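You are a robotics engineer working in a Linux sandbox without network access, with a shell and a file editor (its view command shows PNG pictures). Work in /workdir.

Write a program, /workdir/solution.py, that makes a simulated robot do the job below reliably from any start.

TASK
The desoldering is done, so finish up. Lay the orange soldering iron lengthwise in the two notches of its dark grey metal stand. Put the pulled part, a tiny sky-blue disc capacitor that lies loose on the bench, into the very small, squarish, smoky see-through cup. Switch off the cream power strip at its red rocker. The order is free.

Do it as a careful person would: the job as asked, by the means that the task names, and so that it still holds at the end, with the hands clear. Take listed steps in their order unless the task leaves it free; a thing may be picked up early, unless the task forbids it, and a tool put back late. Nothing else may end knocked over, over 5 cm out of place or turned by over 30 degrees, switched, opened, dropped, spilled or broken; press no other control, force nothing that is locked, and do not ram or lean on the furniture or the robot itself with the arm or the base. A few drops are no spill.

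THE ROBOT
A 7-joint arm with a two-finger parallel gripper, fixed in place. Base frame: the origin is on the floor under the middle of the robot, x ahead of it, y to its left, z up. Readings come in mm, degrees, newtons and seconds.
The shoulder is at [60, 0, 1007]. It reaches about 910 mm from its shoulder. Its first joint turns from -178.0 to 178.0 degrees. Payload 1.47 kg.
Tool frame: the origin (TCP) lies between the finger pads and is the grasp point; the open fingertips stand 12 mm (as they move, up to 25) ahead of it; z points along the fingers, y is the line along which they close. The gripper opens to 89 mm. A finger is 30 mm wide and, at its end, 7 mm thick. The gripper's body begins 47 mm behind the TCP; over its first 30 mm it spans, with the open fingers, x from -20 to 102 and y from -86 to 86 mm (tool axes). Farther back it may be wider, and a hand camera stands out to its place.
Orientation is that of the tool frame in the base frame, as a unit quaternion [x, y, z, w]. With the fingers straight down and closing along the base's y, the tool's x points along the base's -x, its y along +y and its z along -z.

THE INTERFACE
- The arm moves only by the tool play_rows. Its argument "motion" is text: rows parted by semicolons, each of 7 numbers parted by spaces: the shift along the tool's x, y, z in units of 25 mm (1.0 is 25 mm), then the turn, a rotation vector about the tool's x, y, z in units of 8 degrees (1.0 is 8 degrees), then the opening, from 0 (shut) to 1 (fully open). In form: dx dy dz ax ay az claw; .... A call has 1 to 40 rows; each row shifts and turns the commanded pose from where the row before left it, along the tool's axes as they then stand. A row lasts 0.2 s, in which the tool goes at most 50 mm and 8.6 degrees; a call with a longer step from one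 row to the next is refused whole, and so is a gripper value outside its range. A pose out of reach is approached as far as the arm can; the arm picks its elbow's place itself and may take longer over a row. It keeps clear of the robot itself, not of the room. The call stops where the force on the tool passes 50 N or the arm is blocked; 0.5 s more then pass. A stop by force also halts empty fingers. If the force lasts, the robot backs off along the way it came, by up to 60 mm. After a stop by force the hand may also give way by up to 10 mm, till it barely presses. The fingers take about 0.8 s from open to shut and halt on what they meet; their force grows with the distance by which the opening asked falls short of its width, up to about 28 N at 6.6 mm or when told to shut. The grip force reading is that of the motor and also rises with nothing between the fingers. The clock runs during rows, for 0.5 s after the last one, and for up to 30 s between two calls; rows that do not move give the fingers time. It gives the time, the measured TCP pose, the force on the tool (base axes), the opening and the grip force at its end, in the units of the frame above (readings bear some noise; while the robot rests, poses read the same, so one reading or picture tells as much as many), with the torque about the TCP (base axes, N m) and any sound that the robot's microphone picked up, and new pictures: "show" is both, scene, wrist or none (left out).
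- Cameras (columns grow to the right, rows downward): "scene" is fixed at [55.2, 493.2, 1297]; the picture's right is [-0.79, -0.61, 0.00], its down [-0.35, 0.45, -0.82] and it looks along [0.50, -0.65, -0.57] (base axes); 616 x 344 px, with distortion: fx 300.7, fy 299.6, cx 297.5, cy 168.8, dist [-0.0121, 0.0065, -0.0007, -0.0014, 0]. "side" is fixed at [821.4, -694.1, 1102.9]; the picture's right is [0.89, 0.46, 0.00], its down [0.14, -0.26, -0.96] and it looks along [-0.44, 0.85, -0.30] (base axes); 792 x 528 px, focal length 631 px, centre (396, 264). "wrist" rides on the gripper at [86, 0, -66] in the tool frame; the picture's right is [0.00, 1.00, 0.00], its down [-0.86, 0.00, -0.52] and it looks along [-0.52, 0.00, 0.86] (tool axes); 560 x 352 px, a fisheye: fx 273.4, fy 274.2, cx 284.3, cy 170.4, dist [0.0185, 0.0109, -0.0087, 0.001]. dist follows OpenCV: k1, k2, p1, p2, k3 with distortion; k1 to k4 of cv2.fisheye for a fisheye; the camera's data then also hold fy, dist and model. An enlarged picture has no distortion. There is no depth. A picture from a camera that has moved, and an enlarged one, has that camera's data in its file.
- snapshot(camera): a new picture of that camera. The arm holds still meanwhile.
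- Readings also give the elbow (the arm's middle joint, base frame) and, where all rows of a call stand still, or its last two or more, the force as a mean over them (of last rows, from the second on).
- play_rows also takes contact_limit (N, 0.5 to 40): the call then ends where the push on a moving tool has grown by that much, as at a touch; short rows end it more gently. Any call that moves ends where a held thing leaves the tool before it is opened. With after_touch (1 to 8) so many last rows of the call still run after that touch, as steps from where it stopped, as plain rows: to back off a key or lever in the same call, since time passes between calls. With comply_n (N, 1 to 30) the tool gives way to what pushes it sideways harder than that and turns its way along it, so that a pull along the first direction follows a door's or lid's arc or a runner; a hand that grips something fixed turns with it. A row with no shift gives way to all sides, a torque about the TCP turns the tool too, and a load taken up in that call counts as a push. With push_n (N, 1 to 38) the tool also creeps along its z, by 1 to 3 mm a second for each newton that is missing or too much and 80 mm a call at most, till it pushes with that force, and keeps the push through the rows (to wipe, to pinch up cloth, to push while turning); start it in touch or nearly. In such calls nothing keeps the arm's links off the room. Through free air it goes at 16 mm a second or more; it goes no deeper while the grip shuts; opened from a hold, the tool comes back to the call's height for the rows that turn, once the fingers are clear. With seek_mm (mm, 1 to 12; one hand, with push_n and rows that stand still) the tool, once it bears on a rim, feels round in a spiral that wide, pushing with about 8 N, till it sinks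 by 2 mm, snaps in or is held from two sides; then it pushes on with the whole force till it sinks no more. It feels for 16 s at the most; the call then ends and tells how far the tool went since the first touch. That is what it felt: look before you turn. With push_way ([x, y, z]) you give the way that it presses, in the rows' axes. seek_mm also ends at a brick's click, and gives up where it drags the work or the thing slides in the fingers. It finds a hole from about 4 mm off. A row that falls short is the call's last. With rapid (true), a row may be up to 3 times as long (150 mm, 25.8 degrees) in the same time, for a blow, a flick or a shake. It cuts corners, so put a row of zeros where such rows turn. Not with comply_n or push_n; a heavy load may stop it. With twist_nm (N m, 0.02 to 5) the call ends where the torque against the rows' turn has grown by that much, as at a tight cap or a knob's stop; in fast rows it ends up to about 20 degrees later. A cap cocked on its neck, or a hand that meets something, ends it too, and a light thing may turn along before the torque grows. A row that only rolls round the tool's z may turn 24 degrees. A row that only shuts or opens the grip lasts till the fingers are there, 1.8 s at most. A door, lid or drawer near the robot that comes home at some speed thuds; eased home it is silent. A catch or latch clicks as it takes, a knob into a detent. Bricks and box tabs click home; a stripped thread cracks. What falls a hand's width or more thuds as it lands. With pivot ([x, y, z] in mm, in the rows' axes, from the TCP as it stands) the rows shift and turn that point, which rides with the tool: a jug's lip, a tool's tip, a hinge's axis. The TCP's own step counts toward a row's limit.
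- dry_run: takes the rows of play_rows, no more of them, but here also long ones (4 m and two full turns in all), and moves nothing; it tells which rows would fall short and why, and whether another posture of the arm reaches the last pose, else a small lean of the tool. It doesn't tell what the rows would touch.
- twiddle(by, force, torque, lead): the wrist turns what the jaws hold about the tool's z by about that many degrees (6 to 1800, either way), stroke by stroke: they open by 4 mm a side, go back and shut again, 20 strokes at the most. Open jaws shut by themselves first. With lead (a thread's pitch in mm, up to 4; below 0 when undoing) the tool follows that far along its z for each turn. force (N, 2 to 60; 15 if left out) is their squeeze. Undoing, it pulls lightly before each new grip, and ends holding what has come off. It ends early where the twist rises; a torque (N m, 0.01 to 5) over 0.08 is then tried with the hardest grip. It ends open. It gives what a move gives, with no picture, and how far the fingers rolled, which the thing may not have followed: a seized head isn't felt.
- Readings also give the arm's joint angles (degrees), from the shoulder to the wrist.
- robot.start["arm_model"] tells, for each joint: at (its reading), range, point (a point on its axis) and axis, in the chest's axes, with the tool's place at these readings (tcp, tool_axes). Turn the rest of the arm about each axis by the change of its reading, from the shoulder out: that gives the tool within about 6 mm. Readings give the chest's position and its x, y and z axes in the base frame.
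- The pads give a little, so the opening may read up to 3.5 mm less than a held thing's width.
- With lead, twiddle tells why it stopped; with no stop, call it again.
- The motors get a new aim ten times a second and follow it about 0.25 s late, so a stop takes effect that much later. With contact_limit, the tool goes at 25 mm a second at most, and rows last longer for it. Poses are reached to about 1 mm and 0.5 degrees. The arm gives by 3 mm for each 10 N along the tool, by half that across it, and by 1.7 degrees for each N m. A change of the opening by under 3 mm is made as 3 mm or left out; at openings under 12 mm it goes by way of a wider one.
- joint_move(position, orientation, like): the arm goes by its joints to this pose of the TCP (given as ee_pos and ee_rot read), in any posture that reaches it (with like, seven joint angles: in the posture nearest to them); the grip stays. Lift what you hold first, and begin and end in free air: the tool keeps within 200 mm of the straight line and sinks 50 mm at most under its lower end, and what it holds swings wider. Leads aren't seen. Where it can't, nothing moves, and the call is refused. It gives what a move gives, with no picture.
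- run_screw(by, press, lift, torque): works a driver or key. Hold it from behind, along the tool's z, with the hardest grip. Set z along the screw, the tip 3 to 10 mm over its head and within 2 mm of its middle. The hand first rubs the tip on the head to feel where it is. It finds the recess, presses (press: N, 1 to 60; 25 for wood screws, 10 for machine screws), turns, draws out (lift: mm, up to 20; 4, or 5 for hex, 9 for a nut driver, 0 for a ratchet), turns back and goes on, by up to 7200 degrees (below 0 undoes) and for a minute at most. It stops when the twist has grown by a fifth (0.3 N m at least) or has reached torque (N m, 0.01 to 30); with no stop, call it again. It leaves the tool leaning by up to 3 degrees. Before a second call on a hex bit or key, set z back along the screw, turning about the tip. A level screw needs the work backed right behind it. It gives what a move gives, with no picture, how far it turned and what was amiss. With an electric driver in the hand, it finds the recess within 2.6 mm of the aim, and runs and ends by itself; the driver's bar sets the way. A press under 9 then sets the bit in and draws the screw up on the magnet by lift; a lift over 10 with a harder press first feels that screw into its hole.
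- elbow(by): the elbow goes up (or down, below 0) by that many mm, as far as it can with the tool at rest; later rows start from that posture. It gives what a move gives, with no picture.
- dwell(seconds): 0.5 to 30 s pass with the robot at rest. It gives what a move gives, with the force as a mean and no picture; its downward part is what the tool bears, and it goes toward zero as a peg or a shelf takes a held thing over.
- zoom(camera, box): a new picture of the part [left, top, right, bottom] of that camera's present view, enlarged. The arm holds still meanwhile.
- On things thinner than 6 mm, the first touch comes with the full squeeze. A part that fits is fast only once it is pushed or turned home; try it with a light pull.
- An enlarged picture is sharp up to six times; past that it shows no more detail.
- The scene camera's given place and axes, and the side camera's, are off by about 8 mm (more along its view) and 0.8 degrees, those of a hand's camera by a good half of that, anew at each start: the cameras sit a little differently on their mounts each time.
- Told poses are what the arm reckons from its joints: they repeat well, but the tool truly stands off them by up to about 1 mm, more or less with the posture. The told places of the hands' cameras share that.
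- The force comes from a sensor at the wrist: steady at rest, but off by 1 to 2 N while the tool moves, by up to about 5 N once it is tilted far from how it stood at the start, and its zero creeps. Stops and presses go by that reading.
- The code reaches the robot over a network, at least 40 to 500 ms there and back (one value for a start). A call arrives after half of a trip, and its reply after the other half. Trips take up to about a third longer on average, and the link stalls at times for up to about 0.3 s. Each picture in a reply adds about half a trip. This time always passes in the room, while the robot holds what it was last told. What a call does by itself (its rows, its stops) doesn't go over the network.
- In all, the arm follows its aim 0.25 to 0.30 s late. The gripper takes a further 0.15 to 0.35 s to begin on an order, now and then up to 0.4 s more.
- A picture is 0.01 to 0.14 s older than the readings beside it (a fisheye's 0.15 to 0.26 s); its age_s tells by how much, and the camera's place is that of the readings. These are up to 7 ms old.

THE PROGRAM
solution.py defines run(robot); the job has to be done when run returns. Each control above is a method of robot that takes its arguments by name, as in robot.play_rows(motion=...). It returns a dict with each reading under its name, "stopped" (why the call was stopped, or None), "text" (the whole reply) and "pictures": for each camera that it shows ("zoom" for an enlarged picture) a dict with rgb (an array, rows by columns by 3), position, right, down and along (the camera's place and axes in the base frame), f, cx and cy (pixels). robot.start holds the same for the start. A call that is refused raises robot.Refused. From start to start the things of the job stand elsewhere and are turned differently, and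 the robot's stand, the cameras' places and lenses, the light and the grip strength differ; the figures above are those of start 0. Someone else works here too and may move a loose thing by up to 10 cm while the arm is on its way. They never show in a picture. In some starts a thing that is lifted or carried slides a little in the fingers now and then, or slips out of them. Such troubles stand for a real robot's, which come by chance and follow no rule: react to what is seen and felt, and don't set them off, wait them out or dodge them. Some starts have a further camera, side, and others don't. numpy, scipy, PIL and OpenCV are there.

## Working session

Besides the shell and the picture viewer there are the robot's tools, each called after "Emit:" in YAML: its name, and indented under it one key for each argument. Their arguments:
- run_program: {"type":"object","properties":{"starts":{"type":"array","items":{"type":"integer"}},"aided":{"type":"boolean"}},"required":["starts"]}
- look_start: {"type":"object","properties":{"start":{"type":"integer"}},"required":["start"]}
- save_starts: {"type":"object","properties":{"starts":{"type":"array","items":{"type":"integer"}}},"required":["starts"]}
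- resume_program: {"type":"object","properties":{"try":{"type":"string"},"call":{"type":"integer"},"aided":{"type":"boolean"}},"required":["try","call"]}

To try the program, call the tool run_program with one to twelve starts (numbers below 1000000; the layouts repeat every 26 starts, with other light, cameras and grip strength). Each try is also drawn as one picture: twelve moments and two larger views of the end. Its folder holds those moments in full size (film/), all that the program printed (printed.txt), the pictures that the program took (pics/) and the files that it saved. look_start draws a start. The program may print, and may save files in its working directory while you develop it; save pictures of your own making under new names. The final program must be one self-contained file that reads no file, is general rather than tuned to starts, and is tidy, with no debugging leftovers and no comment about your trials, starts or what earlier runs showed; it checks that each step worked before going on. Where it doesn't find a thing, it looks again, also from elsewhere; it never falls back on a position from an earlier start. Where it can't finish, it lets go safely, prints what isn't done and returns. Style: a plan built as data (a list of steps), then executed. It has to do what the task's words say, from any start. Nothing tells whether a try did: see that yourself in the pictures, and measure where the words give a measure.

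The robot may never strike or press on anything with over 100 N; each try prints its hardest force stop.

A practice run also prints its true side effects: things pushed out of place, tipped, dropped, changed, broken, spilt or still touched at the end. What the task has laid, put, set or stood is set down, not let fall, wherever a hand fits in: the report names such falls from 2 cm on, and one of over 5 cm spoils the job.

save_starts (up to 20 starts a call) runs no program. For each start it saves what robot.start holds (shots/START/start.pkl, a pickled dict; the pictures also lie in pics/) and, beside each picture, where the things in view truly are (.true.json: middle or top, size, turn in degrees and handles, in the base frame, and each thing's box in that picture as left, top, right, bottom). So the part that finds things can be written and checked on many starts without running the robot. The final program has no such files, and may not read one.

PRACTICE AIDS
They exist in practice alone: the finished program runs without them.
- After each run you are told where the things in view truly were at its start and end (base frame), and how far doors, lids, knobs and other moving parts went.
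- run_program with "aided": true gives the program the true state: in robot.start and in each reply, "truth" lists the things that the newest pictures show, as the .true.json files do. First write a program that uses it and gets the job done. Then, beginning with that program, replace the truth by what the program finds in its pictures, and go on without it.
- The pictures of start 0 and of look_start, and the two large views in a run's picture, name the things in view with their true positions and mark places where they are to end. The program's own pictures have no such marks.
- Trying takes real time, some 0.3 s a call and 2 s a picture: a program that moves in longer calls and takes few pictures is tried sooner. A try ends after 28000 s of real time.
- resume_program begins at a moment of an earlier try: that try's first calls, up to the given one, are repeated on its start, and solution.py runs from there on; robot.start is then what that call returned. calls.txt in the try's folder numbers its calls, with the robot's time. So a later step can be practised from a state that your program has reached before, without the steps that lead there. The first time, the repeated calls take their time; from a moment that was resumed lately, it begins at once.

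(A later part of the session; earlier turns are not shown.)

View /tmp/showA.png

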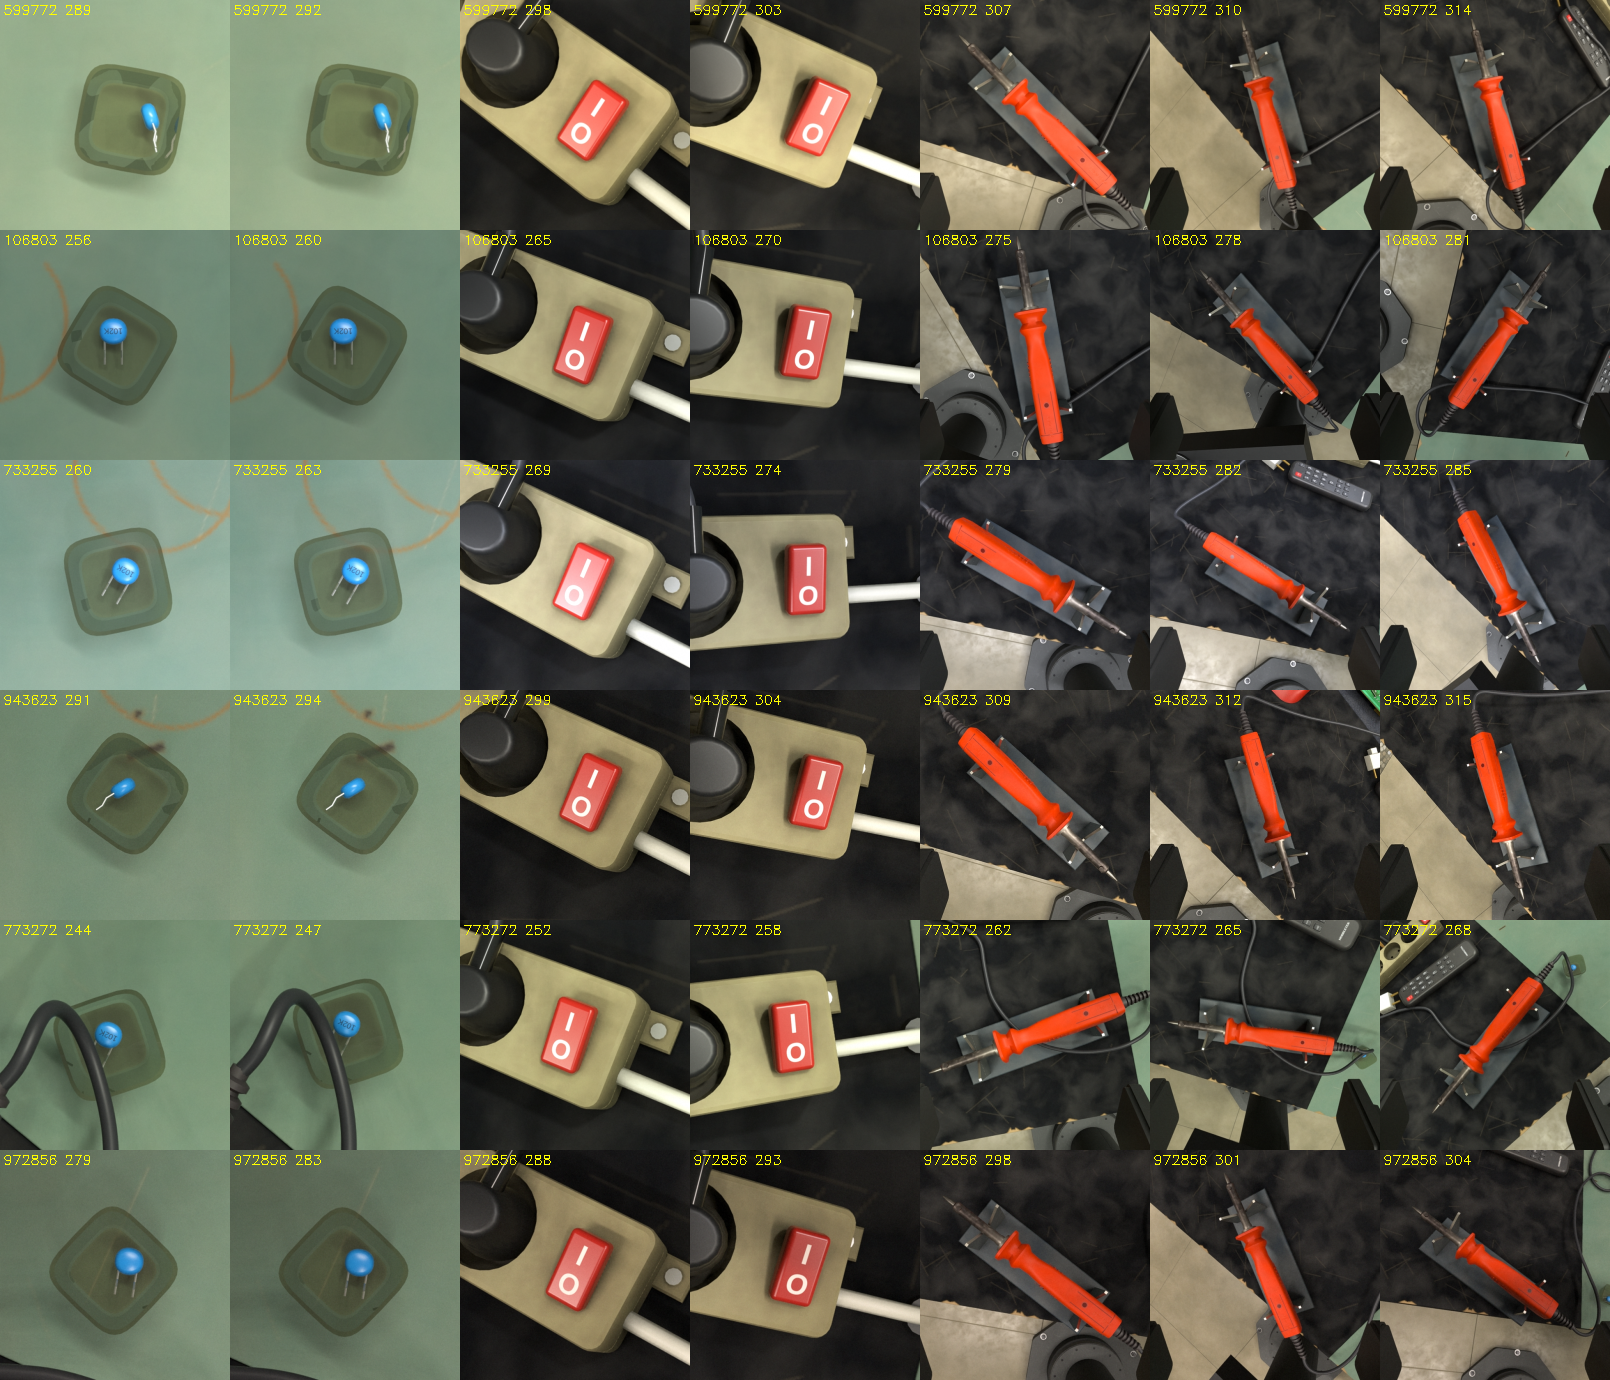

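View /tmp/showB.png

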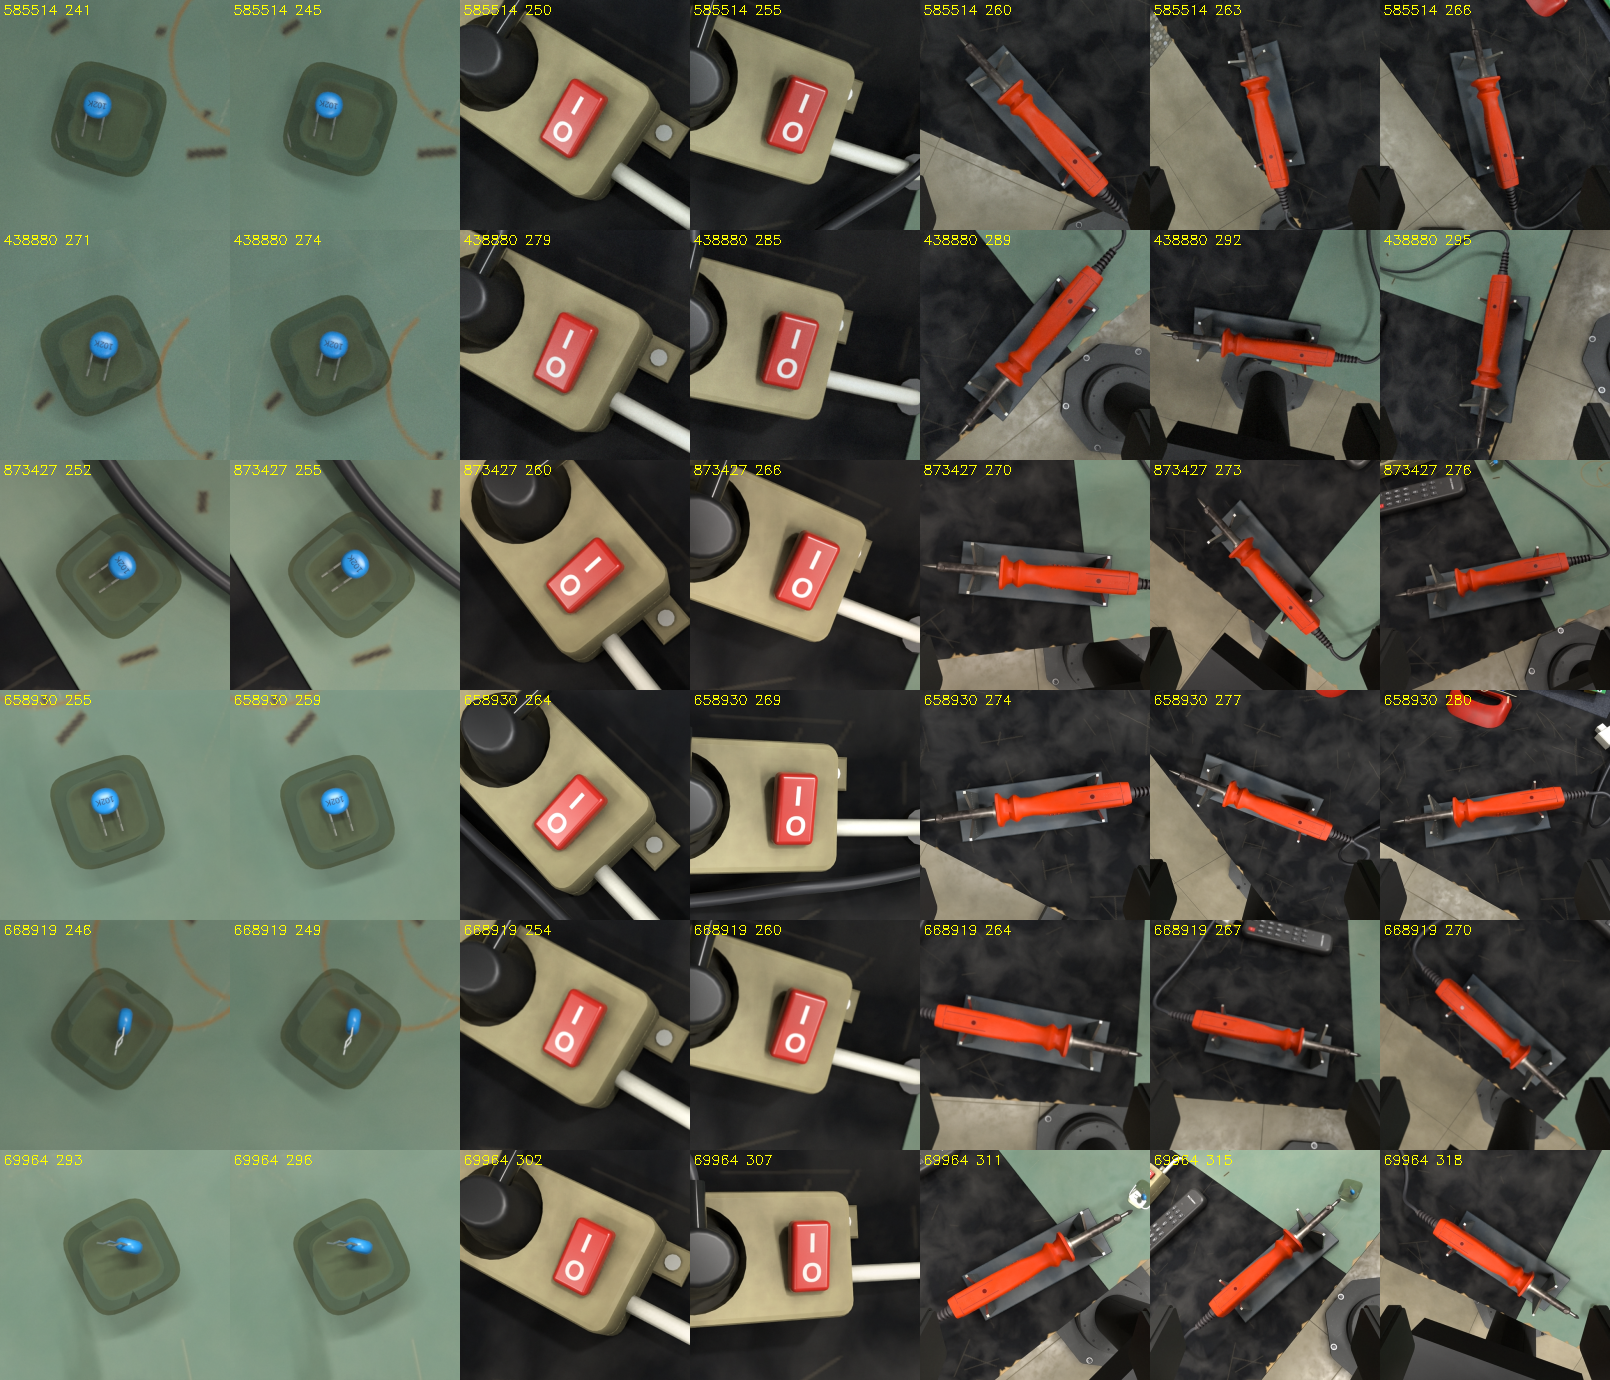

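Emit:
run_program:
  starts: [713389,40562,174831,1334,449758,820805,931775,15823,537982,967374,729033,392258]

```text
start 713389: the program ran to its end; ended at 335 s after 241 calls; force stops 0; side effects: none; picture: runs/048_start713389/film.png
truly, at the start (base frame, mm): orange soldering iron middle [533.0, 351.0, 736.0], turned -91.0 degrees; iron rest top [400.0, 426.0, 752.0], turned 17.0 degrees; sky blue disc capacitor middle [587.0, -16.0, 722.0], turned -91.0 degrees; small clear cup middle [435.0, 48.0, 730.0], turned 106.0 degrees; red strip switch middle [698.0, 151.0, 751.0], turned to 12.0 degrees (shut -12.0, open 12.0); black remote control middle [598.0, 205.0, 729.0], turned -9.0 degrees; soldering iron rest middle [397.0, 438.0, 753.0], turned 17.0 degrees; cut-off white plug middle [628.0, 324.0, 727.0], turned -119.0 degrees; black iron plug middle [704.0, 193.0, 743.0], turned -91.0 degrees
truly, at the end (base frame, mm): orange soldering iron middle [400.0, 428.0, 768.0], turned -73.0 degrees; iron rest top [400.0, 426.0, 752.0], turned 17.0 degrees; sky blue disc capacitor middle [435.0, 49.0, 726.0], turned -86.0 degrees; small clear cup middle [435.0, 48.0, 730.0], turned 106.0 degrees; red strip switch middle [697.0, 151.0, 751.0], turned to -12.0 degrees (shut -12.0, open 12.0); soldering iron rest middle [397.0, 438.0, 753.0], turned 17.0 degrees; cut-off white plug middle [628.0, 324.0, 727.0], turned -119.0 degrees; red handle housing middle [594.0, 576.0, 730.0], turned -90.0 degrees; black remote control middle [598.0, 205.0, 729.0], turned -9.0 degrees; cream wire offcut middle [633.0, 564.0, 733.0]
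truly, parts that move: red strip switch turns from -12 (shut) to 12 (open) degrees: 12 at the start, -12 to 12 on the way, -12 at the end; solder sucker release button slides from 0 (shut) to 3 (open) mm: -0 at the start, -0 to -0 on the way, -0 at the end; multimeter dial turns from 0 (shut) to 180 (open) degrees: 0 at the start, 0 to 0 on the way, 0 at the end; solder sucker plunger slides from 0 (shut) to 36 (open) mm: -0 at the start, -0 to -0 on the way, -0 at the end
The capacitor is in the cup, the strip is off and the iron lies in its stand.

start 40562: the program ran to its end; ended at 439 s after 300 calls; force stops 0; side effects: none; picture: runs/048_start40562/film.png
truly, at the start (base frame, mm): orange soldering iron middle [314.0, 417.0, 736.0], turned 54.0 degrees; iron rest top [307.0, 656.0, 752.0], turned -3.0 degrees; sky blue disc capacitor middle [524.0, 125.0, 722.0], turned -88.0 degrees; small clear cup middle [401.0, 86.0, 730.0], turned 44.0 degrees; red strip switch middle [628.0, 297.0, 751.0], turned to 12.0 degrees (shut -12.0, open 12.0)
truly, at the end (base frame, mm): orange soldering iron middle [307.0, 657.0, 768.0], turned -92.0 degrees; iron rest top [307.0, 657.0, 752.0], turned -3.0 degrees; sky blue disc capacitor middle [402.0, 86.0, 726.0], turned -77.0 degrees; small clear cup middle [401.0, 86.0, 730.0], turned 44.0 degrees; red strip switch middle [627.0, 297.0, 751.0], turned to -12.0 degrees (shut -12.0, open 12.0); soldering iron rest middle [308.0, 669.0, 753.0], turned -3.0 degrees; red handle housing middle [505.0, 718.0, 730.0], turned -87.0 degrees; cream wire offcut middle [544.0, 707.0, 733.0]; tiny blue sensor board middle [572.0, 697.0, 724.0], turned -38.0 degrees; jack lead's cut tail middle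 [560.0, 741.0, 721.0]; cut-off white plug middle [550.0, 467.0, 727.0], turned -116.0 degrees; cut jack lead middle [573.0, 721.0, 722.0], turned -88.0 degrees; clipped capacitor leg middle [584.0, 659.0, 720.0], turned -88.0 degrees
truly, parts that move: red strip switch turns from -12 (shut) to 12 (open) degrees: 12 at the start, -12 to 12 on the way, -12 at the end; solder sucker plunger slides from 0 (shut) to 36 (open) mm: -0 at the start, -0 to -0 on the way, -0 at the end; multimeter dial turns from 0 (shut) to 180 (open) degrees: 0 at the start, 0 to 0 on the way, 0 at the end; solder sucker release button slides from 0 (shut) to 3 (open) mm: -0 at the start, -0 to -0 on the way, -0 at the end
Setback while trying to lay the iron in its stand: stopped in row 40: the held thing left the tool; the commanded pose is now the measured one
Setback while trying to lay the iron in its stand: stopped in row 7: the held thing left the tool; the commanded pose is now the measured one
The capacitor is in the cup, the strip is off and the iron lies in its stand.

start 174831: the program ran to its end; ended at 453 s after 254 calls; force stops 0; side effects: none; picture: runs/048_start174831/film.png
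truly, at the start (base frame, mm): orange soldering iron middle [498.0, 486.0, 738.0], turned -172.0 degrees; iron rest top [382.0, 218.0, 752.0], turned 169.0 degrees; sky blue disc capacitor middle [630.0, 35.0, 722.0], turned -85.0 degrees; small clear cup middle [571.0, 23.0, 730.0], turned -16.0 degrees; red strip switch middle [723.0, 212.0, 751.0], turned to 12.0 degrees (shut -12.0, open 12.0); soldering iron rest middle [380.0, 206.0, 753.0], turned 169.0 degrees
truly, at the end (base frame, mm): orange soldering iron middle [382.0, 218.0, 768.0], turned 80.0 degrees; iron rest top [382.0, 218.0, 752.0], turned 169.0 degrees; sky blue disc capacitor middle [570.0, 24.0, 726.0], turned -81.0 degrees; small clear cup middle [571.0, 23.0, 730.0], turned -16.0 degrees; red strip switch middle [722.0, 212.0, 751.0], turned to -11.8 degrees (shut -12.0, open 12.0); soldering iron rest middle [380.0, 206.0, 753.0], turned 169.0 degrees; black remote control middle [619.0, 256.0, 729.0], turned -3.0 degrees; soldering iron cord middle [675.0, 300.0, 743.0]; black iron plug middle [725.0, 255.0, 743.0], turned -85.0 degrees; cut-off white plug middle [638.0, 378.0, 727.0], turned -112.0 degrees; small flux brush middle [627.0, -100.0, 724.0], turned -83.0 degrees
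truly, parts that move: red strip switch turns from -12 (shut) to 12 (open) degrees: 12 at the start, -11.8 to 12 on the way, -11.8 at the end; solder sucker release button slides from 0 (shut) to 3 (open) mm: -0 at the start, -0 to -0 on the way, -0 at the end; solder sucker plunger slides from 0 (shut) to 36 (open) mm: -0 at the start, -0 to -0 on the way, -0 at the end; multimeter dial turns from 0 (shut) to 180 (open) degrees: 0 at the start, 0 to 0 on the way, 0 at the end
The capacitor is in the cup, the strip is off and the iron lies in its stand.

start 1334: the program ran to its end; ended at 374 s after 238 calls; force stops 0; side effects: none; picture: runs/048_start1334/film.png
truly, at the start (base frame, mm): orange soldering iron middle [564.0, 348.0, 736.0], turned 88.0 degrees; iron rest top [465.0, 298.0, 752.0], turned -12.0 degrees; sky blue disc capacitor middle [641.0, 15.0, 722.0], turned -93.0 degrees; small clear cup middle [514.0, 65.0, 730.0], turned -125.0 degrees; red strip switch middle [758.0, 177.0, 751.0], turned to 12.0 degrees (shut -12.0, open 12.0); soldering iron rest middle [467.0, 310.0, 753.0], turned -12.0 degrees
truly, at the end (base frame, mm): orange soldering iron middle [465.0, 300.0, 768.0], turned -101.0 degrees; iron rest top [465.0, 298.0, 752.0], turned -11.0 degrees; sky blue disc capacitor middle [515.0, 67.0, 726.0], turned -94.0 degrees; small clear cup middle [514.0, 65.0, 730.0], turned -125.0 degrees; red strip switch middle [757.0, 177.0, 751.0], turned to -12.0 degrees (shut -12.0, open 12.0); soldering iron rest middle [468.0, 310.0, 753.0], turned -11.0 degrees; black remote control middle [661.0, 235.0, 729.0], turned -11.0 degrees; cut-off white plug middle [696.0, 353.0, 727.0], turned -121.0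 degrees
truly, parts that move: red strip switch turns from -12 (shut) to 12 (open) degrees: 12 at the start, -12 to 12 on the way, -12 at the end; multimeter dial turns from 0 (shut) to 180 (open) degrees: 0 at the start, 0 to 0 on the way, 0 at the end; solder sucker plunger slides from 0 (shut) to 36 (open) mm: -0 at the start, -0 to -0 on the way, -0 at the end
The capacitor is in the cup, the strip is off and the iron lies in its stand.

start 449758: the program ran to its end; ended at 454 s after 298 calls; force stops 0; side effects: none; picture: runs/048_start449758/film.png
truly, at the start (base frame, mm): orange soldering iron middle [322.0, 392.0, 738.0], turned -168.0 degrees; iron rest top [337.0, 242.0, 752.0], turned 155.0 degrees; sky blue disc capacitor middle [518.0, 4.0, 722.0], turned -87.0 degrees; small clear cup middle [353.0, -100.0, 730.0], turned -128.0 degrees; red strip switch middle [618.0, 177.0, 751.0], turned to 12.0 degrees (shut -12.0, open 12.0); black remote control middle [516.0, 225.0, 729.0], turned -5.0 degrees; soldering iron rest middle [332.0, 231.0, 753.0], turned 155.0 degrees; soldering iron cord middle [474.0, 258.0, 730.0]; black iron plug middle [622.0, 220.0, 743.0], turned -87.0 degrees; flux tin lid middle [563.0, -128.0, 739.0], turned -87.0 degrees; small flux brush middle [510.0, -131.0, 724.0], turned -85.0 degrees; tin of flux paste middle [563.0, -128.0, 730.0], turned -87.0 degrees; cut-off white plug middle [539.0, 346.0, 727.0], turned -115.0 degrees
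truly, at the end (base frame, mm): orange soldering iron middle [338.0, 242.0, 768.0], turned 65.0 degrees; iron rest top [337.0, 242.0, 752.0], turned 155.0 degrees; sky blue disc capacitor middle [317.0, -43.0, 726.0], turned 17.0 degrees; small clear cup middle [316.0, -41.0, 730.0], turned -128.0 degrees; red strip switch middle [617.0, 177.0, 751.0], turned to -12.0 degrees (shut -12.0, open 12.0); soldering iron rest middle [332.0, 231.0, 753.0], turned 155.0 degrees; black remote control middle [516.0, 225.0, 729.0], turned -5.0 degrees; soldering iron cord middle [553.0, 206.0, 733.0]; black iron plug middle [622.0, 220.0, 743.0], turned -87.0 degrees; cut-off white plug middle [539.0, 346.0, 727.0], turned -115.0 degrees; small flux brush middle [510.0, -131.0, 724.0], turned -85.0 degrees; flux tin lid middle [563.0, -128.0, 739.0], turned -87.0 degrees; long brown button board middle [709.0, 298.0, 726.0], turned -84.0 degrees; red speaker wire middle [708.0, 306.0, 723.0]
truly, parts that move: red strip switch turns from -12 (shut) to 12 (open) degrees: 12 at the start, -12 to 12 on the way, -12 at the end; solder sucker release button slides from 0 (shut) to 3 (open) mm: -0 at the start, -0 to -0 on the way, -0 at the end; solder sucker plunger slides from 0 (shut) to 36 (open) mm: -0 at the start, -0 to -0 on the way, -0 at the end; multimeter dial turns from 0 (shut) to 180 (open) degrees: 0 at the start, 0 to 0 on the way, 0 at the end
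Setback while trying to put the capacitor into the cup: stopped in row 10: the held thing left the tool; the commanded pose is now the measured one
The capacitor is in the cup, the strip is off and the iron lies in its stand.

start 820805: the program ran to its end; ended at 419 s after 241 calls; force stops 0; side effects: none; picture: runs/048_start820805/film.png
truly, at the start (base frame, mm): orange soldering iron middle [338.0, 672.0, 736.0], turned -84.0 degrees; iron rest top [263.0, 377.0, 752.0], turned -17.0 degrees; small clear cup middle [480.0, -6.0, 730.0], turned -121.0 degrees; red strip switch middle [610.0, 343.0, 751.0], turned to 12.0 degrees (shut -12.0, open 12.0); flux tin lid middle [577.0, 35.0, 739.0], turned -83.0 degrees; small flux brush middle [524.0, 28.0, 724.0], turned -81.0 degrees; tin of flux paste middle [577.0, 35.0, 730.0], turned -83.0 degrees; block battery middle [630.0, -70.0, 744.0], turned -73.0 degrees; blue solder sucker middle [560.0, -121.0, 730.0], turned -83.0 degrees; reel of solder wire middle [709.0, -8.0, 737.0], turned -83.0 degrees
truly, at the end (base frame, mm): orange soldering iron middle [261.0, 379.0, 769.0], turned -106.0 degrees; iron rest top [262.0, 377.0, 752.0], turned -17.0 degrees; small clear cup middle [480.0, -6.0, 730.0], turned -121.0 degrees; red strip switch middle [609.0, 343.0, 751.0], turned to -12.0 degrees (shut -12.0, open 12.0); soldering iron rest middle [265.0, 388.0, 753.0], turned -17.0 degrees; black remote control middle [504.0, 384.0, 729.0], turned -1.0 degrees; cut-off white plug middle [518.0, 506.0, 727.0], turned -111.0 degrees
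truly, parts that move: red strip switch turns from -12 (shut) to 12 (open) degrees: 12 at the start, -12 to 12 on the way, -12 at the end; solder sucker plunger slides from 0 (shut) to 36 (open) mm: -0 at the start, -0 to -0 on the way, -0 at the end; solder sucker release button slides from 0 (shut) to 3 (open) mm: -0 at the start, -0 to -0 on the way, -0 at the end; multimeter dial turns from 0 (shut) to 180 (open) degrees: 0 at the start, 0 to 0 on the way, 0 at the end
The capacitor is in the cup, the strip is off and the iron lies in its stand.

start 931775: the program ran to its end; ended at 371 s after 229 calls; force stops 0; side effects: none; picture: runs/048_start931775/film.png
truly, at the start (base frame, mm): orange soldering iron middle [605.0, 368.0, 736.0], turned -94.0 degrees; iron rest top [427.0, 381.0, 752.0], turned -87.0 degrees; sky blue disc capacitor middle [641.0, -2.0, 722.0], turned -94.0 degrees; small clear cup middle [527.0, -3.0, 730.0], turned 166.0 degrees; red strip switch middle [760.0, 160.0, 751.0], turned to 12.0 degrees (shut -12.0, open 12.0); blue solder sucker middle [628.0, -289.0, 730.0], turned -94.0 degrees; steel parts dish middle [443.0, -444.0, 741.0], turned -94.0 degrees; blackened glass fuse middle [452.0, -455.0, 737.0], turned -64.0 degrees; small flux brush middle [619.0, -135.0, 724.0], turned -92.0 degrees; flux tin lid middle [673.0, -138.0, 739.0], turned -94.0 degrees; solder sucker plunger middle [621.0, -398.0, 730.0], slid to -0.0 (shut 0.0, open 36.0); block battery middle [706.0, -250.0, 744.0], turned -84.0 degrees; tin of flux paste middle [673.0, -138.0, 730.0], turned -94.0 degrees
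truly, at the end (base frame, mm): orange soldering iron middle [428.0, 381.0, 768.0], turned -176.0 degrees; iron rest top [427.0, 381.0, 752.0], turned -87.0 degrees; sky blue disc capacitor middle [525.0, -5.0, 726.0], turned -76.0 degrees; small clear cup middle [527.0, -3.0, 730.0], turned 166.0 degrees; red strip switch middle [759.0, 160.0, 751.0], turned to -12.0 degrees (shut -12.0, open 12.0); soldering iron rest middle [439.0, 382.0, 753.0], turned -87.0 degrees; soldering iron cord middle [577.0, 196.0, 737.0]; cut-off white plug middle [699.0, 336.0, 727.0], turned -122.0 degrees; red handle housing middle [677.0, 590.0, 730.0], turned -93.0 degrees; black remote control middle [659.0, 219.0, 729.0], turned -16.0 degrees; cream wire offcut middle [716.0, 576.0, 733.0]
truly, parts that move: red strip switch turns from -12 (shut) to 12 (open) degrees: 12 at the start, -12 to 12 on the way, -12 at the end; solder sucker plunger slides from 0 (shut) to 36 (open) mm: -0 at the start, -0 to -0 on the way, -0 at the end; multimeter dial turns from 0 (shut) to 180 (open) degrees: 0 at the start, 0 to 0 on the way, 0 at the end
The capacitor is in the cup, the strip is off and the iron lies in its stand.

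start 15823: the program ran to its end; ended at 385 s after 236 calls; force stops 0; side effects: none; picture: runs/048_start15823/film.png
truly, at the start (base frame, mm): orange soldering iron middle [568.0, 504.0, 736.0], turned -89.0 degrees; iron rest top [439.0, 474.0, 752.0], turned 68.0 degrees; sky blue disc capacitor middle [634.0, 138.0, 722.0], turned -89.0 degrees; small clear cup middle [437.0, 82.0, 730.0], turned 141.0 degrees; red strip switch middle [740.0, 308.0, 751.0], turned to 12.0 degrees (shut -12.0, open 12.0)
truly, at the end (base frame, mm): orange soldering iron middle [439.0, 475.0, 768.0], turned -22.0 degrees; iron rest top [439.0, 474.0, 752.0], turned 68.0 degrees; sky blue disc capacitor middle [435.0, 81.0, 726.0], turned -83.0 degrees; small clear cup middle [437.0, 82.0, 730.0], turned 141.0 degrees; red strip switch middle [738.0, 308.0, 751.0], turned to -12.0 degrees (shut -12.0, open 12.0); soldering iron rest middle [428.0, 479.0, 753.0], turned 68.0 degrees; black remote control middle [638.0, 359.0, 729.0], turned -7.0 degrees; cut-off white plug middle [665.0, 480.0, 727.0], turned -117.0 degrees; black iron plug middle [744.0, 351.0, 743.0], turned -89.0 degrees
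truly, parts that move: red strip switch turns from -12 (shut) to 12 (open) degrees: 12 at the start, -12 to 12 on the way, -12 at the end; solder sucker plunger slides from 0 (shut) to 36 (open) mm: -0 at the start, -0 to -0 on the way, -0 at the end; solder sucker release button slides from 0 (shut) to 3 (open) mm: -0 at the start, -0 to -0 on the way, -0 at the end; multimeter dial turns from 0 (shut) to 180 (open) degrees: 0 at the start, 0 to 0 on the way, 0 at the end
The capacitor is in the cup, the strip is off and the iron lies in its stand.

start 537982: the program ran to its end; ended at 373 s after 239 calls; force stops 0; side effects: none; picture: runs/048_start537982/film.png
truly, at the start (base frame, mm): orange soldering iron middle [403.0, 432.0, 736.0], turned 109.0 degrees; iron rest top [261.0, 512.0, 752.0], turned -172.0 degrees; sky blue disc capacitor middle [524.0, 91.0, 722.0], turned -89.0 degrees; small clear cup middle [256.0, -49.0, 730.0], turned -39.0 degrees; red strip switch middle [628.0, 262.0, 751.0], turned to 12.0 degrees (shut -12.0, open 12.0); flux tin lid middle [566.0, -42.0, 739.0], turned -89.0 degrees; small flux brush middle [513.0, -44.0, 724.0], turned -87.0 degrees; blue solder sucker middle [535.0, -196.0, 730.0], turned -89.0 degrees; solder sucker release button middle [536.0, -255.0, 743.0], slid to -0.0 (shut 0.0, open 3.0); block battery middle [609.0, -151.0, 744.0], turned -79.0 degrees; tin of flux paste middle [566.0, -42.0, 730.0], turned -89.0 degrees; solder sucker plunger middle [537.0, -306.0, 730.0], slid to -0.0 (shut 0.0, open 36.0); steel parts dish middle [363.0, -367.0, 741.0], turned -89.0 degrees; blackened glass fuse middle [373.0, -376.0, 737.0], turned -59.0 degrees
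truly, at the end (base frame, mm): orange soldering iron middle [261.0, 512.0, 768.0], turned 97.0 degrees; iron rest top [261.0, 513.0, 752.0], turned -172.0 degrees; sky blue disc capacitor middle [259.0, -43.0, 728.0], turned -46.0 degrees; small clear cup middle [257.0, -49.0, 730.0], turned -39.0 degrees; red strip switch middle [627.0, 262.0, 751.0], turned to -12.0 degrees (shut -12.0, open 12.0); soldering iron rest middle [263.0, 501.0, 753.0], turned -172.0 degrees; soldering iron cord middle [564.0, 467.0, 741.0]; cut-off white plug middle [553.0, 433.0, 727.0], turned -117.0 degrees; black remote control middle [527.0, 312.0, 729.0], turned -7.0 degrees; red handle housing middle [510.0, 683.0, 730.0], turned -88.0 degrees; cream wire offcut middle [549.0, 673.0, 733.0]; tiny blue sensor board middle [577.0, 662.0, 724.0], turned -39.0 degrees; cut jack lead middle [578.0, 686.0, 722.0], turned -89.0 degrees; slate capacitor middle [647.0, 592.0, 744.0], turned 134.0 degrees; jack lead's cut tail middle [565.0, 706.0, 721.0]; black iron plug middle [633.0, 304.0, 743.0], turned -89.0 degrees
truly, parts that move: red strip switch turns from -12 (shut) to 12 (open) degrees: 12 at the start, -12 to 12 on the way, -12 at the end; solder sucker release button slides from 0 (shut) to 3 (open) mm: -0 at the start, -0 to -0 on the way, -0 at the end; solder sucker plunger slides from 0 (shut) to 36 (open) mm: -0 at the start, -0 to -0 on the way, -0 at the end; multimeter dial turns from 0 (shut) to 180 (open) degrees: 0 at the start, 0 to 0 on the way, 0 at the end
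The capacitor is in the cup, the strip is off and the iron lies in its stand.

start 967374: the program ran to its end; ended at 364 s after 237 calls; force stops 0; side effects: none; picture: runs/048_start967374/film.png
truly, at the start (base frame, mm): orange soldering iron middle [580.0, 289.0, 736.0], turned 85.0 degrees; iron rest top [446.0, 415.0, 752.0], turned -39.0 degrees; sky blue disc capacitor middle [642.0, -9.0, 722.0], turned -96.0 degrees; small clear cup middle [505.0, -89.0, 730.0], turned -71.0 degrees; red strip switch middle [768.0, 147.0, 751.0], turned to 12.0 degrees (shut -12.0, open 12.0); soldering iron rest middle [453.0, 425.0, 753.0], turned -39.0 degrees; black remote control middle [674.0, 210.0, 729.0], turned -14.0 degrees
truly, at the end (base frame, mm): orange soldering iron middle [445.0, 416.0, 769.0], turned -129.0 degrees; iron rest top [446.0, 415.0, 752.0], turned -39.0 degrees; sky blue disc capacitor middle [504.0, -89.0, 726.0], turned -92.0 degrees; small clear cup middle [505.0, -89.0, 730.0], turned -71.0 degrees; red strip switch middle [767.0, 147.0, 751.0], turned to -12.0 degrees (shut -12.0, open 12.0); soldering iron rest middle [453.0, 425.0, 753.0], turned -39.0 degrees; cut-off white plug middle [716.0, 326.0, 727.0], turned -124.0 degrees
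truly, parts that move: red strip switch turns from -12 (shut) to 12 (open) degrees: 12 at the start, -12 to 12 on the way, -12 at the end; multimeter dial turns from 0 (shut) to 180 (open) degrees: 0 at the start, 0 to 0 on the way, 0 at the end; solder sucker plunger slides from 0 (shut) to 36 (open) mm: -0 at the start, -0 to -0 on the way, -0 at the end; solder sucker release button slides from 0 (shut) to 3 (open) mm: -0 at the start, -0 to -0 on the way, -0 at the end
The capacitor is in the cup, the strip is off and the iron lies in its stand.

start 729033: the program ran to its end; ended at 379 s after 241 calls; force stops 0; side effects: none; picture: runs/048_start729033/film.png
truly, at the start (base frame, mm): orange soldering iron middle [454.0, 194.0, 736.0], turned -111.0 degrees; iron rest top [374.0, 443.0, 752.0], turned 118.0 degrees; sky blue disc capacitor middle [557.0, -44.0, 722.0], turned -91.0 degrees; small clear cup middle [315.0, -163.0, 730.0], turned -13.0 degrees; red strip switch middle [669.0, 122.0, 751.0], turned to 12.0 degrees (shut -12.0, open 12.0); soldering iron rest middle [363.0, 438.0, 753.0], turned 118.0 degrees; cut-off white plug middle [601.0, 296.0, 727.0], turned -119.0 degrees; black remote control middle [570.0, 177.0, 729.0], turned -9.0 degrees; black iron plug middle [676.0, 164.0, 743.0], turned -91.0 degrees; red handle housing middle [569.0, 549.0, 730.0], turned -90.0 degrees; cream wire offcut middle [608.0, 536.0, 733.0]; slate capacitor middle [702.0, 452.0, 744.0], turned 131.0 degrees; tiny blue sensor board middle [635.0, 524.0, 724.0], turned -41.0 degrees; cut jack lead middle [638.0, 549.0, 722.0], turned -91.0 degrees; fat black capacitor middle [771.0, 425.0, 747.0], turned 86.0 degrees
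truly, at the end (base frame, mm): orange soldering iron middle [373.0, 444.0, 768.0], turned 28.0 degrees; iron rest top [374.0, 443.0, 752.0], turned 118.0 degrees; sky blue disc capacitor middle [314.0, -163.0, 726.0], turned -100.0 degrees; small clear cup middle [315.0, -163.0, 730.0], turned -13.0 degrees; red strip switch middle [668.0, 122.0, 751.0], turned to -12.0 degrees (shut -12.0, open 12.0); soldering iron rest middle [363.0, 438.0, 753.0], turned 118.0 degrees; cut-off white plug middle [601.0, 296.0, 727.0], turned -119.0 degrees; black remote control middle [570.0, 177.0, 729.0], turned -9.0 degrees; red handle housing middle [569.0, 549.0, 730.0], turned -90.0 degrees; soldering iron cord middle [677.0, 284.0, 745.0]; cream wire offcut middle [608.0, 536.0, 733.0]; tiny blue sensor board middle [635.0, 524.0, 724.0], turned -41.0 degrees; slate capacitor middle [702.0, 452.0, 744.0], turned 131.0 degrees; black iron plug middle [676.0, 164.0, 743.0], turned -91.0 degrees; cut jack lead middle [638.0, 549.0, 722.0], turned -91.0 degrees; fat black capacitor middle [771.0, 425.0, 747.0], turned 86.0 degrees
truly, parts that move: red strip switch turns from -12 (shut) to 12 (open) degrees: 12 at the start, -12 to 12 on the way, -12 at the end; solder sucker release button slides from 0 (shut) to 3 (open) mm: -0 at the start, -0 to -0 on the way, -0 at the end; solder sucker plunger slides from 0 (shut) to 36 (open) mm: -0 at the start, -0 to -0 on the way, -0 at the end; multimeter dial turns from 0 (shut) to 180 (open) degrees: 0 at the start, 0 to 0 on the way, 0 at the end
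The capacitor is in the cup, the strip is off and the iron lies in its stand.

start 392258: the program ran to its end; ended at 379 s after 236 calls; force stops 0; side effects: none; picture: runs/048_start392258/film.png
truly, at the start (base frame, mm): orange soldering iron middle [481.0, 415.0, 738.0], turned -174.0 degrees; iron rest top [504.0, 211.0, 752.0], turned -19.0 degrees; sky blue disc capacitor middle [665.0, 9.0, 722.0], turned -90.0 degrees; small clear cup middle [405.0, 17.0, 730.0], turned -69.0 degrees; red strip switch middle [774.0, 178.0, 751.0], turned to 12.0 degrees (shut -12.0, open 12.0); soldering iron rest middle [508.0, 222.0, 753.0], turned -19.0 degrees
truly, at the end (base frame, mm): orange soldering iron middle [503.0, 210.0, 768.0], turned -109.0 degrees; iron rest top [504.0, 211.0, 752.0], turned -19.0 degrees; sky blue disc capacitor middle [408.0, 16.0, 726.0], turned -88.0 degrees; small clear cup middle [405.0, 17.0, 730.0], turned -69.0 degrees; red strip switch middle [773.0, 178.0, 751.0], turned to -12.0 degrees (shut -12.0, open 12.0); soldering iron rest middle [508.0, 222.0, 753.0], turned -19.0 degrees; soldering iron cord middle [628.0, 209.0, 737.0]; black remote control middle [674.0, 231.0, 729.0], turned -8.0 degrees; cut-off white plug middle [703.0, 350.0, 727.0], turned -118.0 degrees; black iron plug middle [779.0, 220.0, 743.0], turned -90.0 degrees
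truly, parts that move: red strip switch turns from -12 (shut) to 12 (open) degrees: 12 at the start, -12 to 12 on the way, -12 at the end; solder sucker release button slides from 0 (shut) to 3 (open) mm: -0 at the start, -0 to -0 on the way, -0 at the end; solder sucker plunger slides from 0 (shut) to 36 (open) mm: -0 at the start, -0 to -0 on the way, -0 at the end; multimeter dial turns from 0 (shut) to 180 (open) degrees: 0 at the start, 0 to 0 on the way, 0 at the end
The capacitor is in the cup, the strip is off and the iron lies in its stand.
```

Emit:
run_program:
  starts: [405363,891877]

```text
start 405363: the program ran to its end; ended at 332 s after 239 calls; force stops 1, the hardest at 50 N; side effects: none; picture: runs/049_start405363/film.png
truly, at the start (base frame, mm): orange soldering iron middle [623.0, 289.0, 736.0], turned -96.0 degrees; iron rest top [469.0, 249.0, 752.0], turned 45.0 degrees; sky blue disc capacitor middle [647.0, -82.0, 722.0], turned -96.0 degrees; small clear cup middle [403.0, -49.0, 730.0], turned -159.0 degrees; red strip switch middle [771.0, 75.0, 751.0], turned to 12.0 degrees (shut -12.0, open 12.0); steel parts dish middle [434.0, -517.0, 741.0], turned -96.0 degrees; blackened glass fuse middle [443.0, -528.0, 737.0], turned -66.0 degrees
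truly, at the end (base frame, mm): orange soldering iron middle [468.0, 251.0, 768.0], turned -45.0 degrees; iron rest top [469.0, 249.0, 752.0], turned 45.0 degrees; sky blue disc capacitor middle [405.0, -49.0, 726.0], turned -119.0 degrees; small clear cup middle [403.0, -49.0, 730.0], turned -159.0 degrees; red strip switch middle [770.0, 75.0, 751.0], turned to -12.0 degrees (shut -12.0, open 12.0); soldering iron rest middle [460.0, 258.0, 753.0], turned 45.0 degrees; black remote control middle [676.0, 137.0, 729.0], turned -14.0 degrees; cut-off white plug middle [716.0, 254.0, 727.0], turned -124.0 degrees; black iron plug middle [781.0, 116.0, 743.0], turned -96.0 degrees
truly, parts that move: red strip switch turns from -12 (shut) to 12 (open) degrees: 12 at the start, -12 to 12 on the way, -12 at the end; solder sucker release button slides from 0 (shut) to 3 (open) mm: -0 at the start, -0 to -0 on the way, -0 at the end; multimeter dial turns from 0 (shut) to 180 (open) degrees: 0 at the start, 0 to 0 on the way, 0 at the end; solder sucker plunger slides from 0 (shut) to 36 (open) mm: -0 at the start, -0 to -0 on the way, -0 at the end
The capacitor is in the cup, the strip is off and the iron lies in its stand.

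start 891877: the program ran to its end; ended at 361 s after 265 calls; force stops 0; side effects: none; picture: runs/049_start891877/film.png
truly, at the start (base frame, mm): orange soldering iron middle [518.0, 398.0, 736.0], turned -89.0 degrees; iron rest top [432.0, 357.0, 752.0], turned 4.0 degrees; sky blue disc capacitor middle [658.0, -31.0, 722.0], turned -89.0 degrees; small clear cup middle [725.0, -35.0, 730.0], turned 152.0 degrees; red strip switch middle [765.0, 139.0, 751.0], turned to 12.0 degrees (shut -12.0, open 12.0); soldering iron rest middle [431.0, 369.0, 753.0], turned 4.0 degrees
truly, at the end (base frame, mm): orange soldering iron middle [432.0, 359.0, 768.0], turned -86.0 degrees; iron rest top [432.0, 357.0, 752.0], turned 4.0 degrees; sky blue disc capacitor middle [726.0, -36.0, 726.0], turned -101.0 degrees; small clear cup middle [725.0, -35.0, 730.0], turned 152.0 degrees; red strip switch middle [764.0, 139.0, 751.0], turned to -12.0 degrees (shut -12.0, open 12.0); soldering iron rest middle [431.0, 369.0, 753.0], turned 4.0 degrees; black remote control middle [664.0, 190.0, 729.0], turned -7.0 degrees; cut-off white plug middle [691.0, 310.0, 727.0], turned -117.0 degrees
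truly, parts that move: red strip switch turns from -12 (shut) to 12 (open) degrees: 12 at the start, -12 to 12 on the way, -12 at the end; solder sucker release button slides from 0 (shut) to 3 (open) mm: -0 at the start, -0 to -0 on the way, -0 at the end; multimeter dial turns from 0 (shut) to 180 (open) degrees: 0 at the start, 0 to 0 on the way, 0 at the end; solder sucker plunger slides from 0 (shut) to 36 (open) mm: -0 at the start, -0 to -0 on the way, -0 at the end
Setback while trying to lay the iron in its stand: stopped in row 6: the held thing left the tool; the commanded pose is now the measured one
The capacitor is in the cup, the strip is off and the iron lies in its stand.
```

```bash
cd /workdir && ls runs/048_start449758 runs/048_start449758/pics | head -120; cut -c1-170 runs/048_start449758/calls.txt | sed -n 55,175p
```

```text
runs/048_start449758:
calls.txt
film
film.png
pics
printed.txt
solution.py

runs/048_start449758/pics:
000_scene.json
000_scene.png
000_side.json
000_side.png
000_wrist.json
000_wrist.png
003_zoom.json
003_zoom.png
007_zoom.json
007_zoom.png
010_zoom.json
010_zoom.png
014_zoom.json
014_zoom.png
018_zoom.json
018_zoom.png
023_zoom.json
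023_zoom.png
029_zoom.json
029_zoom.png
033_zoom.json
033_zoom.png
039_zoom.json
039_zoom.png
045_zoom.json
045_zoom.png
050_zoom.json
050_zoom.png
054_zoom.json
054_zoom.png
059_zoom.json
059_zoom.png
065_zoom.json
065_zoom.png
071_zoom.json
071_zoom.png
077_zoom.json
077_zoom.png
083_zoom.json
083_zoom.png
086_zoom.json
086_zoom.png
090_zoom.json
090_zoom.png
093_zoom.json
093_zoom.png
100_zoom.json
100_zoom.png
106_zoom.json
106_zoom.png
109_zoom.json
109_zoom.png
116_zoom.json
116_zoom.png
137_zoom.json
137_zoom.png
142_zoom.json
142_zoom.png
148_zoom.json
148_zoom.png
153_zoom.json
153_zoom.png
156_zoom.json
156_zoom.png
159_zoom.json
159_zoom.png
164_zoom.json
164_zoom.png
170_zoom.json
170_zoom.png
175_zoom.json
175_zoom.png
182_zoom.json
182_zoom.png
193_zoom.json
193_zoom.png
195_zoom.json
195_zoom.png
207_zoom.json
207_zoom.png
210_zoom.json
210_zoom.png
215_zoom.json
215_zoom.png
219_zoom.json
219_zoom.png
225_zoom.json
225_zoom.png
228_zoom.json
228_zoom.png
233_zoom.json
233_zoom.png
250_zoom.json
250_zoom.png
255_zoom.json
255_zoom.png
259_zoom.json
259_zoom.png
263_zoom.json
263_zoom.png
266_zoom.json
266_zoom.png
269_zoom.json
269_zoom.png
274_zoom.json
274_zoom.png
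283_zoom.json
283_zoom.png
286_zoom.json
286_zoom.png
302_zoom.json
55 75.9 s joint_move
56 77.0 s play_rows
57 78.2 s dwell
58 78.3 s zoom
59 79.5 s play_rows
60 85.0 s joint_move
61 86.1 s play_rows
62 87.4 s dwell
63 87.5 s zoom
64 91.0 s play_rows
65 96.5 s joint_move
66 97.8 s dwell
67 97.9 s zoom
68 99.4 s play_rows
69 100.6 s dwell
70 100.8 s zoom
71 104.8 s joint_move
72 106.0 s dwell
73 106.2 s zoom
74 108.0 s play_rows
75 109.3 s dwell
76 109.4 s zoom
77 110.7 s play_rows
78 115.9 s joint_move
79 117.0 s play_rows
80 118.2 s dwell
81 118.4 s zoom
82 119.8 s play_rows
83 124.5 s joint_move
84 125.6 s play_rows
85 126.8 s dwell
86 127.0 s zoom
87 128.8 s play_rows
88 130.1 s dwell
89 130.2 s zoom
90 131.5 s play_rows
91 133.4 s joint_move
92 134.4 s play_rows
93 136.1 s play_rows
94 137.3 s dwell
95 137.5 s zoom
96 138.4 s play_rows
97 141.1 s play_rows
98 145.2 s play_rows
99 146.0 s play_rows
100 147.5 s play_rows
101 149.0 s play_rows
102 151.8 s play_rows
103 152.7 s play_rows
104 154.4 s play_rows
105 155.9 s play_rows
106 157.0 s play_rows
107 159.1 s play_rows
108 160.2 s play_rows
109 161.6 s joint_move
110 162.5 s play_rows
111 163.8 s dwell
112 163.9 s zoom
113 165.2 s play_rows
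114 167.1 s joint_move
115 168.0 s play_rows
116 169.2 s dwell
117 169.4 s zoom
118 170.7 s play_rows
119 175.9 s joint_move
120 176.8 s play_rows
121 178.1 s dwell
122 178.2 s zoom
123 179.5 s play_rows
124 185.4 s joint_move
125 186.6 s dwell
126 186.8 s zoom
127 189.0 s play_rows
128 190.2 s dwell
129 190.4 s zoom
130 192.2 s play_rows
131 193.5 s dwell
132 193.7 s zoom
133 198.9 s joint_move
134 200.0 s play_rows
135 201.2 s dwell
136 201.4 s zoom
137 202.8 s play_rows
138 208.1 s joint_move
139 209.2 s play_rows
140 210.4 s dwell
141 210.6 s zoom
142 212.1 s play_rows
143 213.2 s joint_move
144 214.2 s play_rows
145 215.5 s dwell
146 215.6 s zoom
147 216.7 s play_rows
148 219.1 s joint_move
149 220.2 s play_rows
150 221.8 s play_rows
151 223.1 s dwell
152 223.2 s zoom
153 224.2 s play_rows
154 226.9 s play_rows
155 231.1 s play_rows
156 232.0 s play_rows
157 233.5 s play_rows
158 234.9 s play_rows
159 238.7 s play_rows
160 239.6 s play_rows
161 240.8 s dwell
162 241.0 s zoom
163 242.4 s dwell
164 242.6 s zoom
165 243.9 s play_rows
166 245.6 s play_rows
167 246.9 s play_rows
168 248.2 s play_rows
169 249.5 s play_rows
170 251.4 s play_rows
171 252.5 s play_rows
172 254.2 s joint_move
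173 255.1 s play_rows
174 256.4 s dwell
175 256.5 s zoom
```

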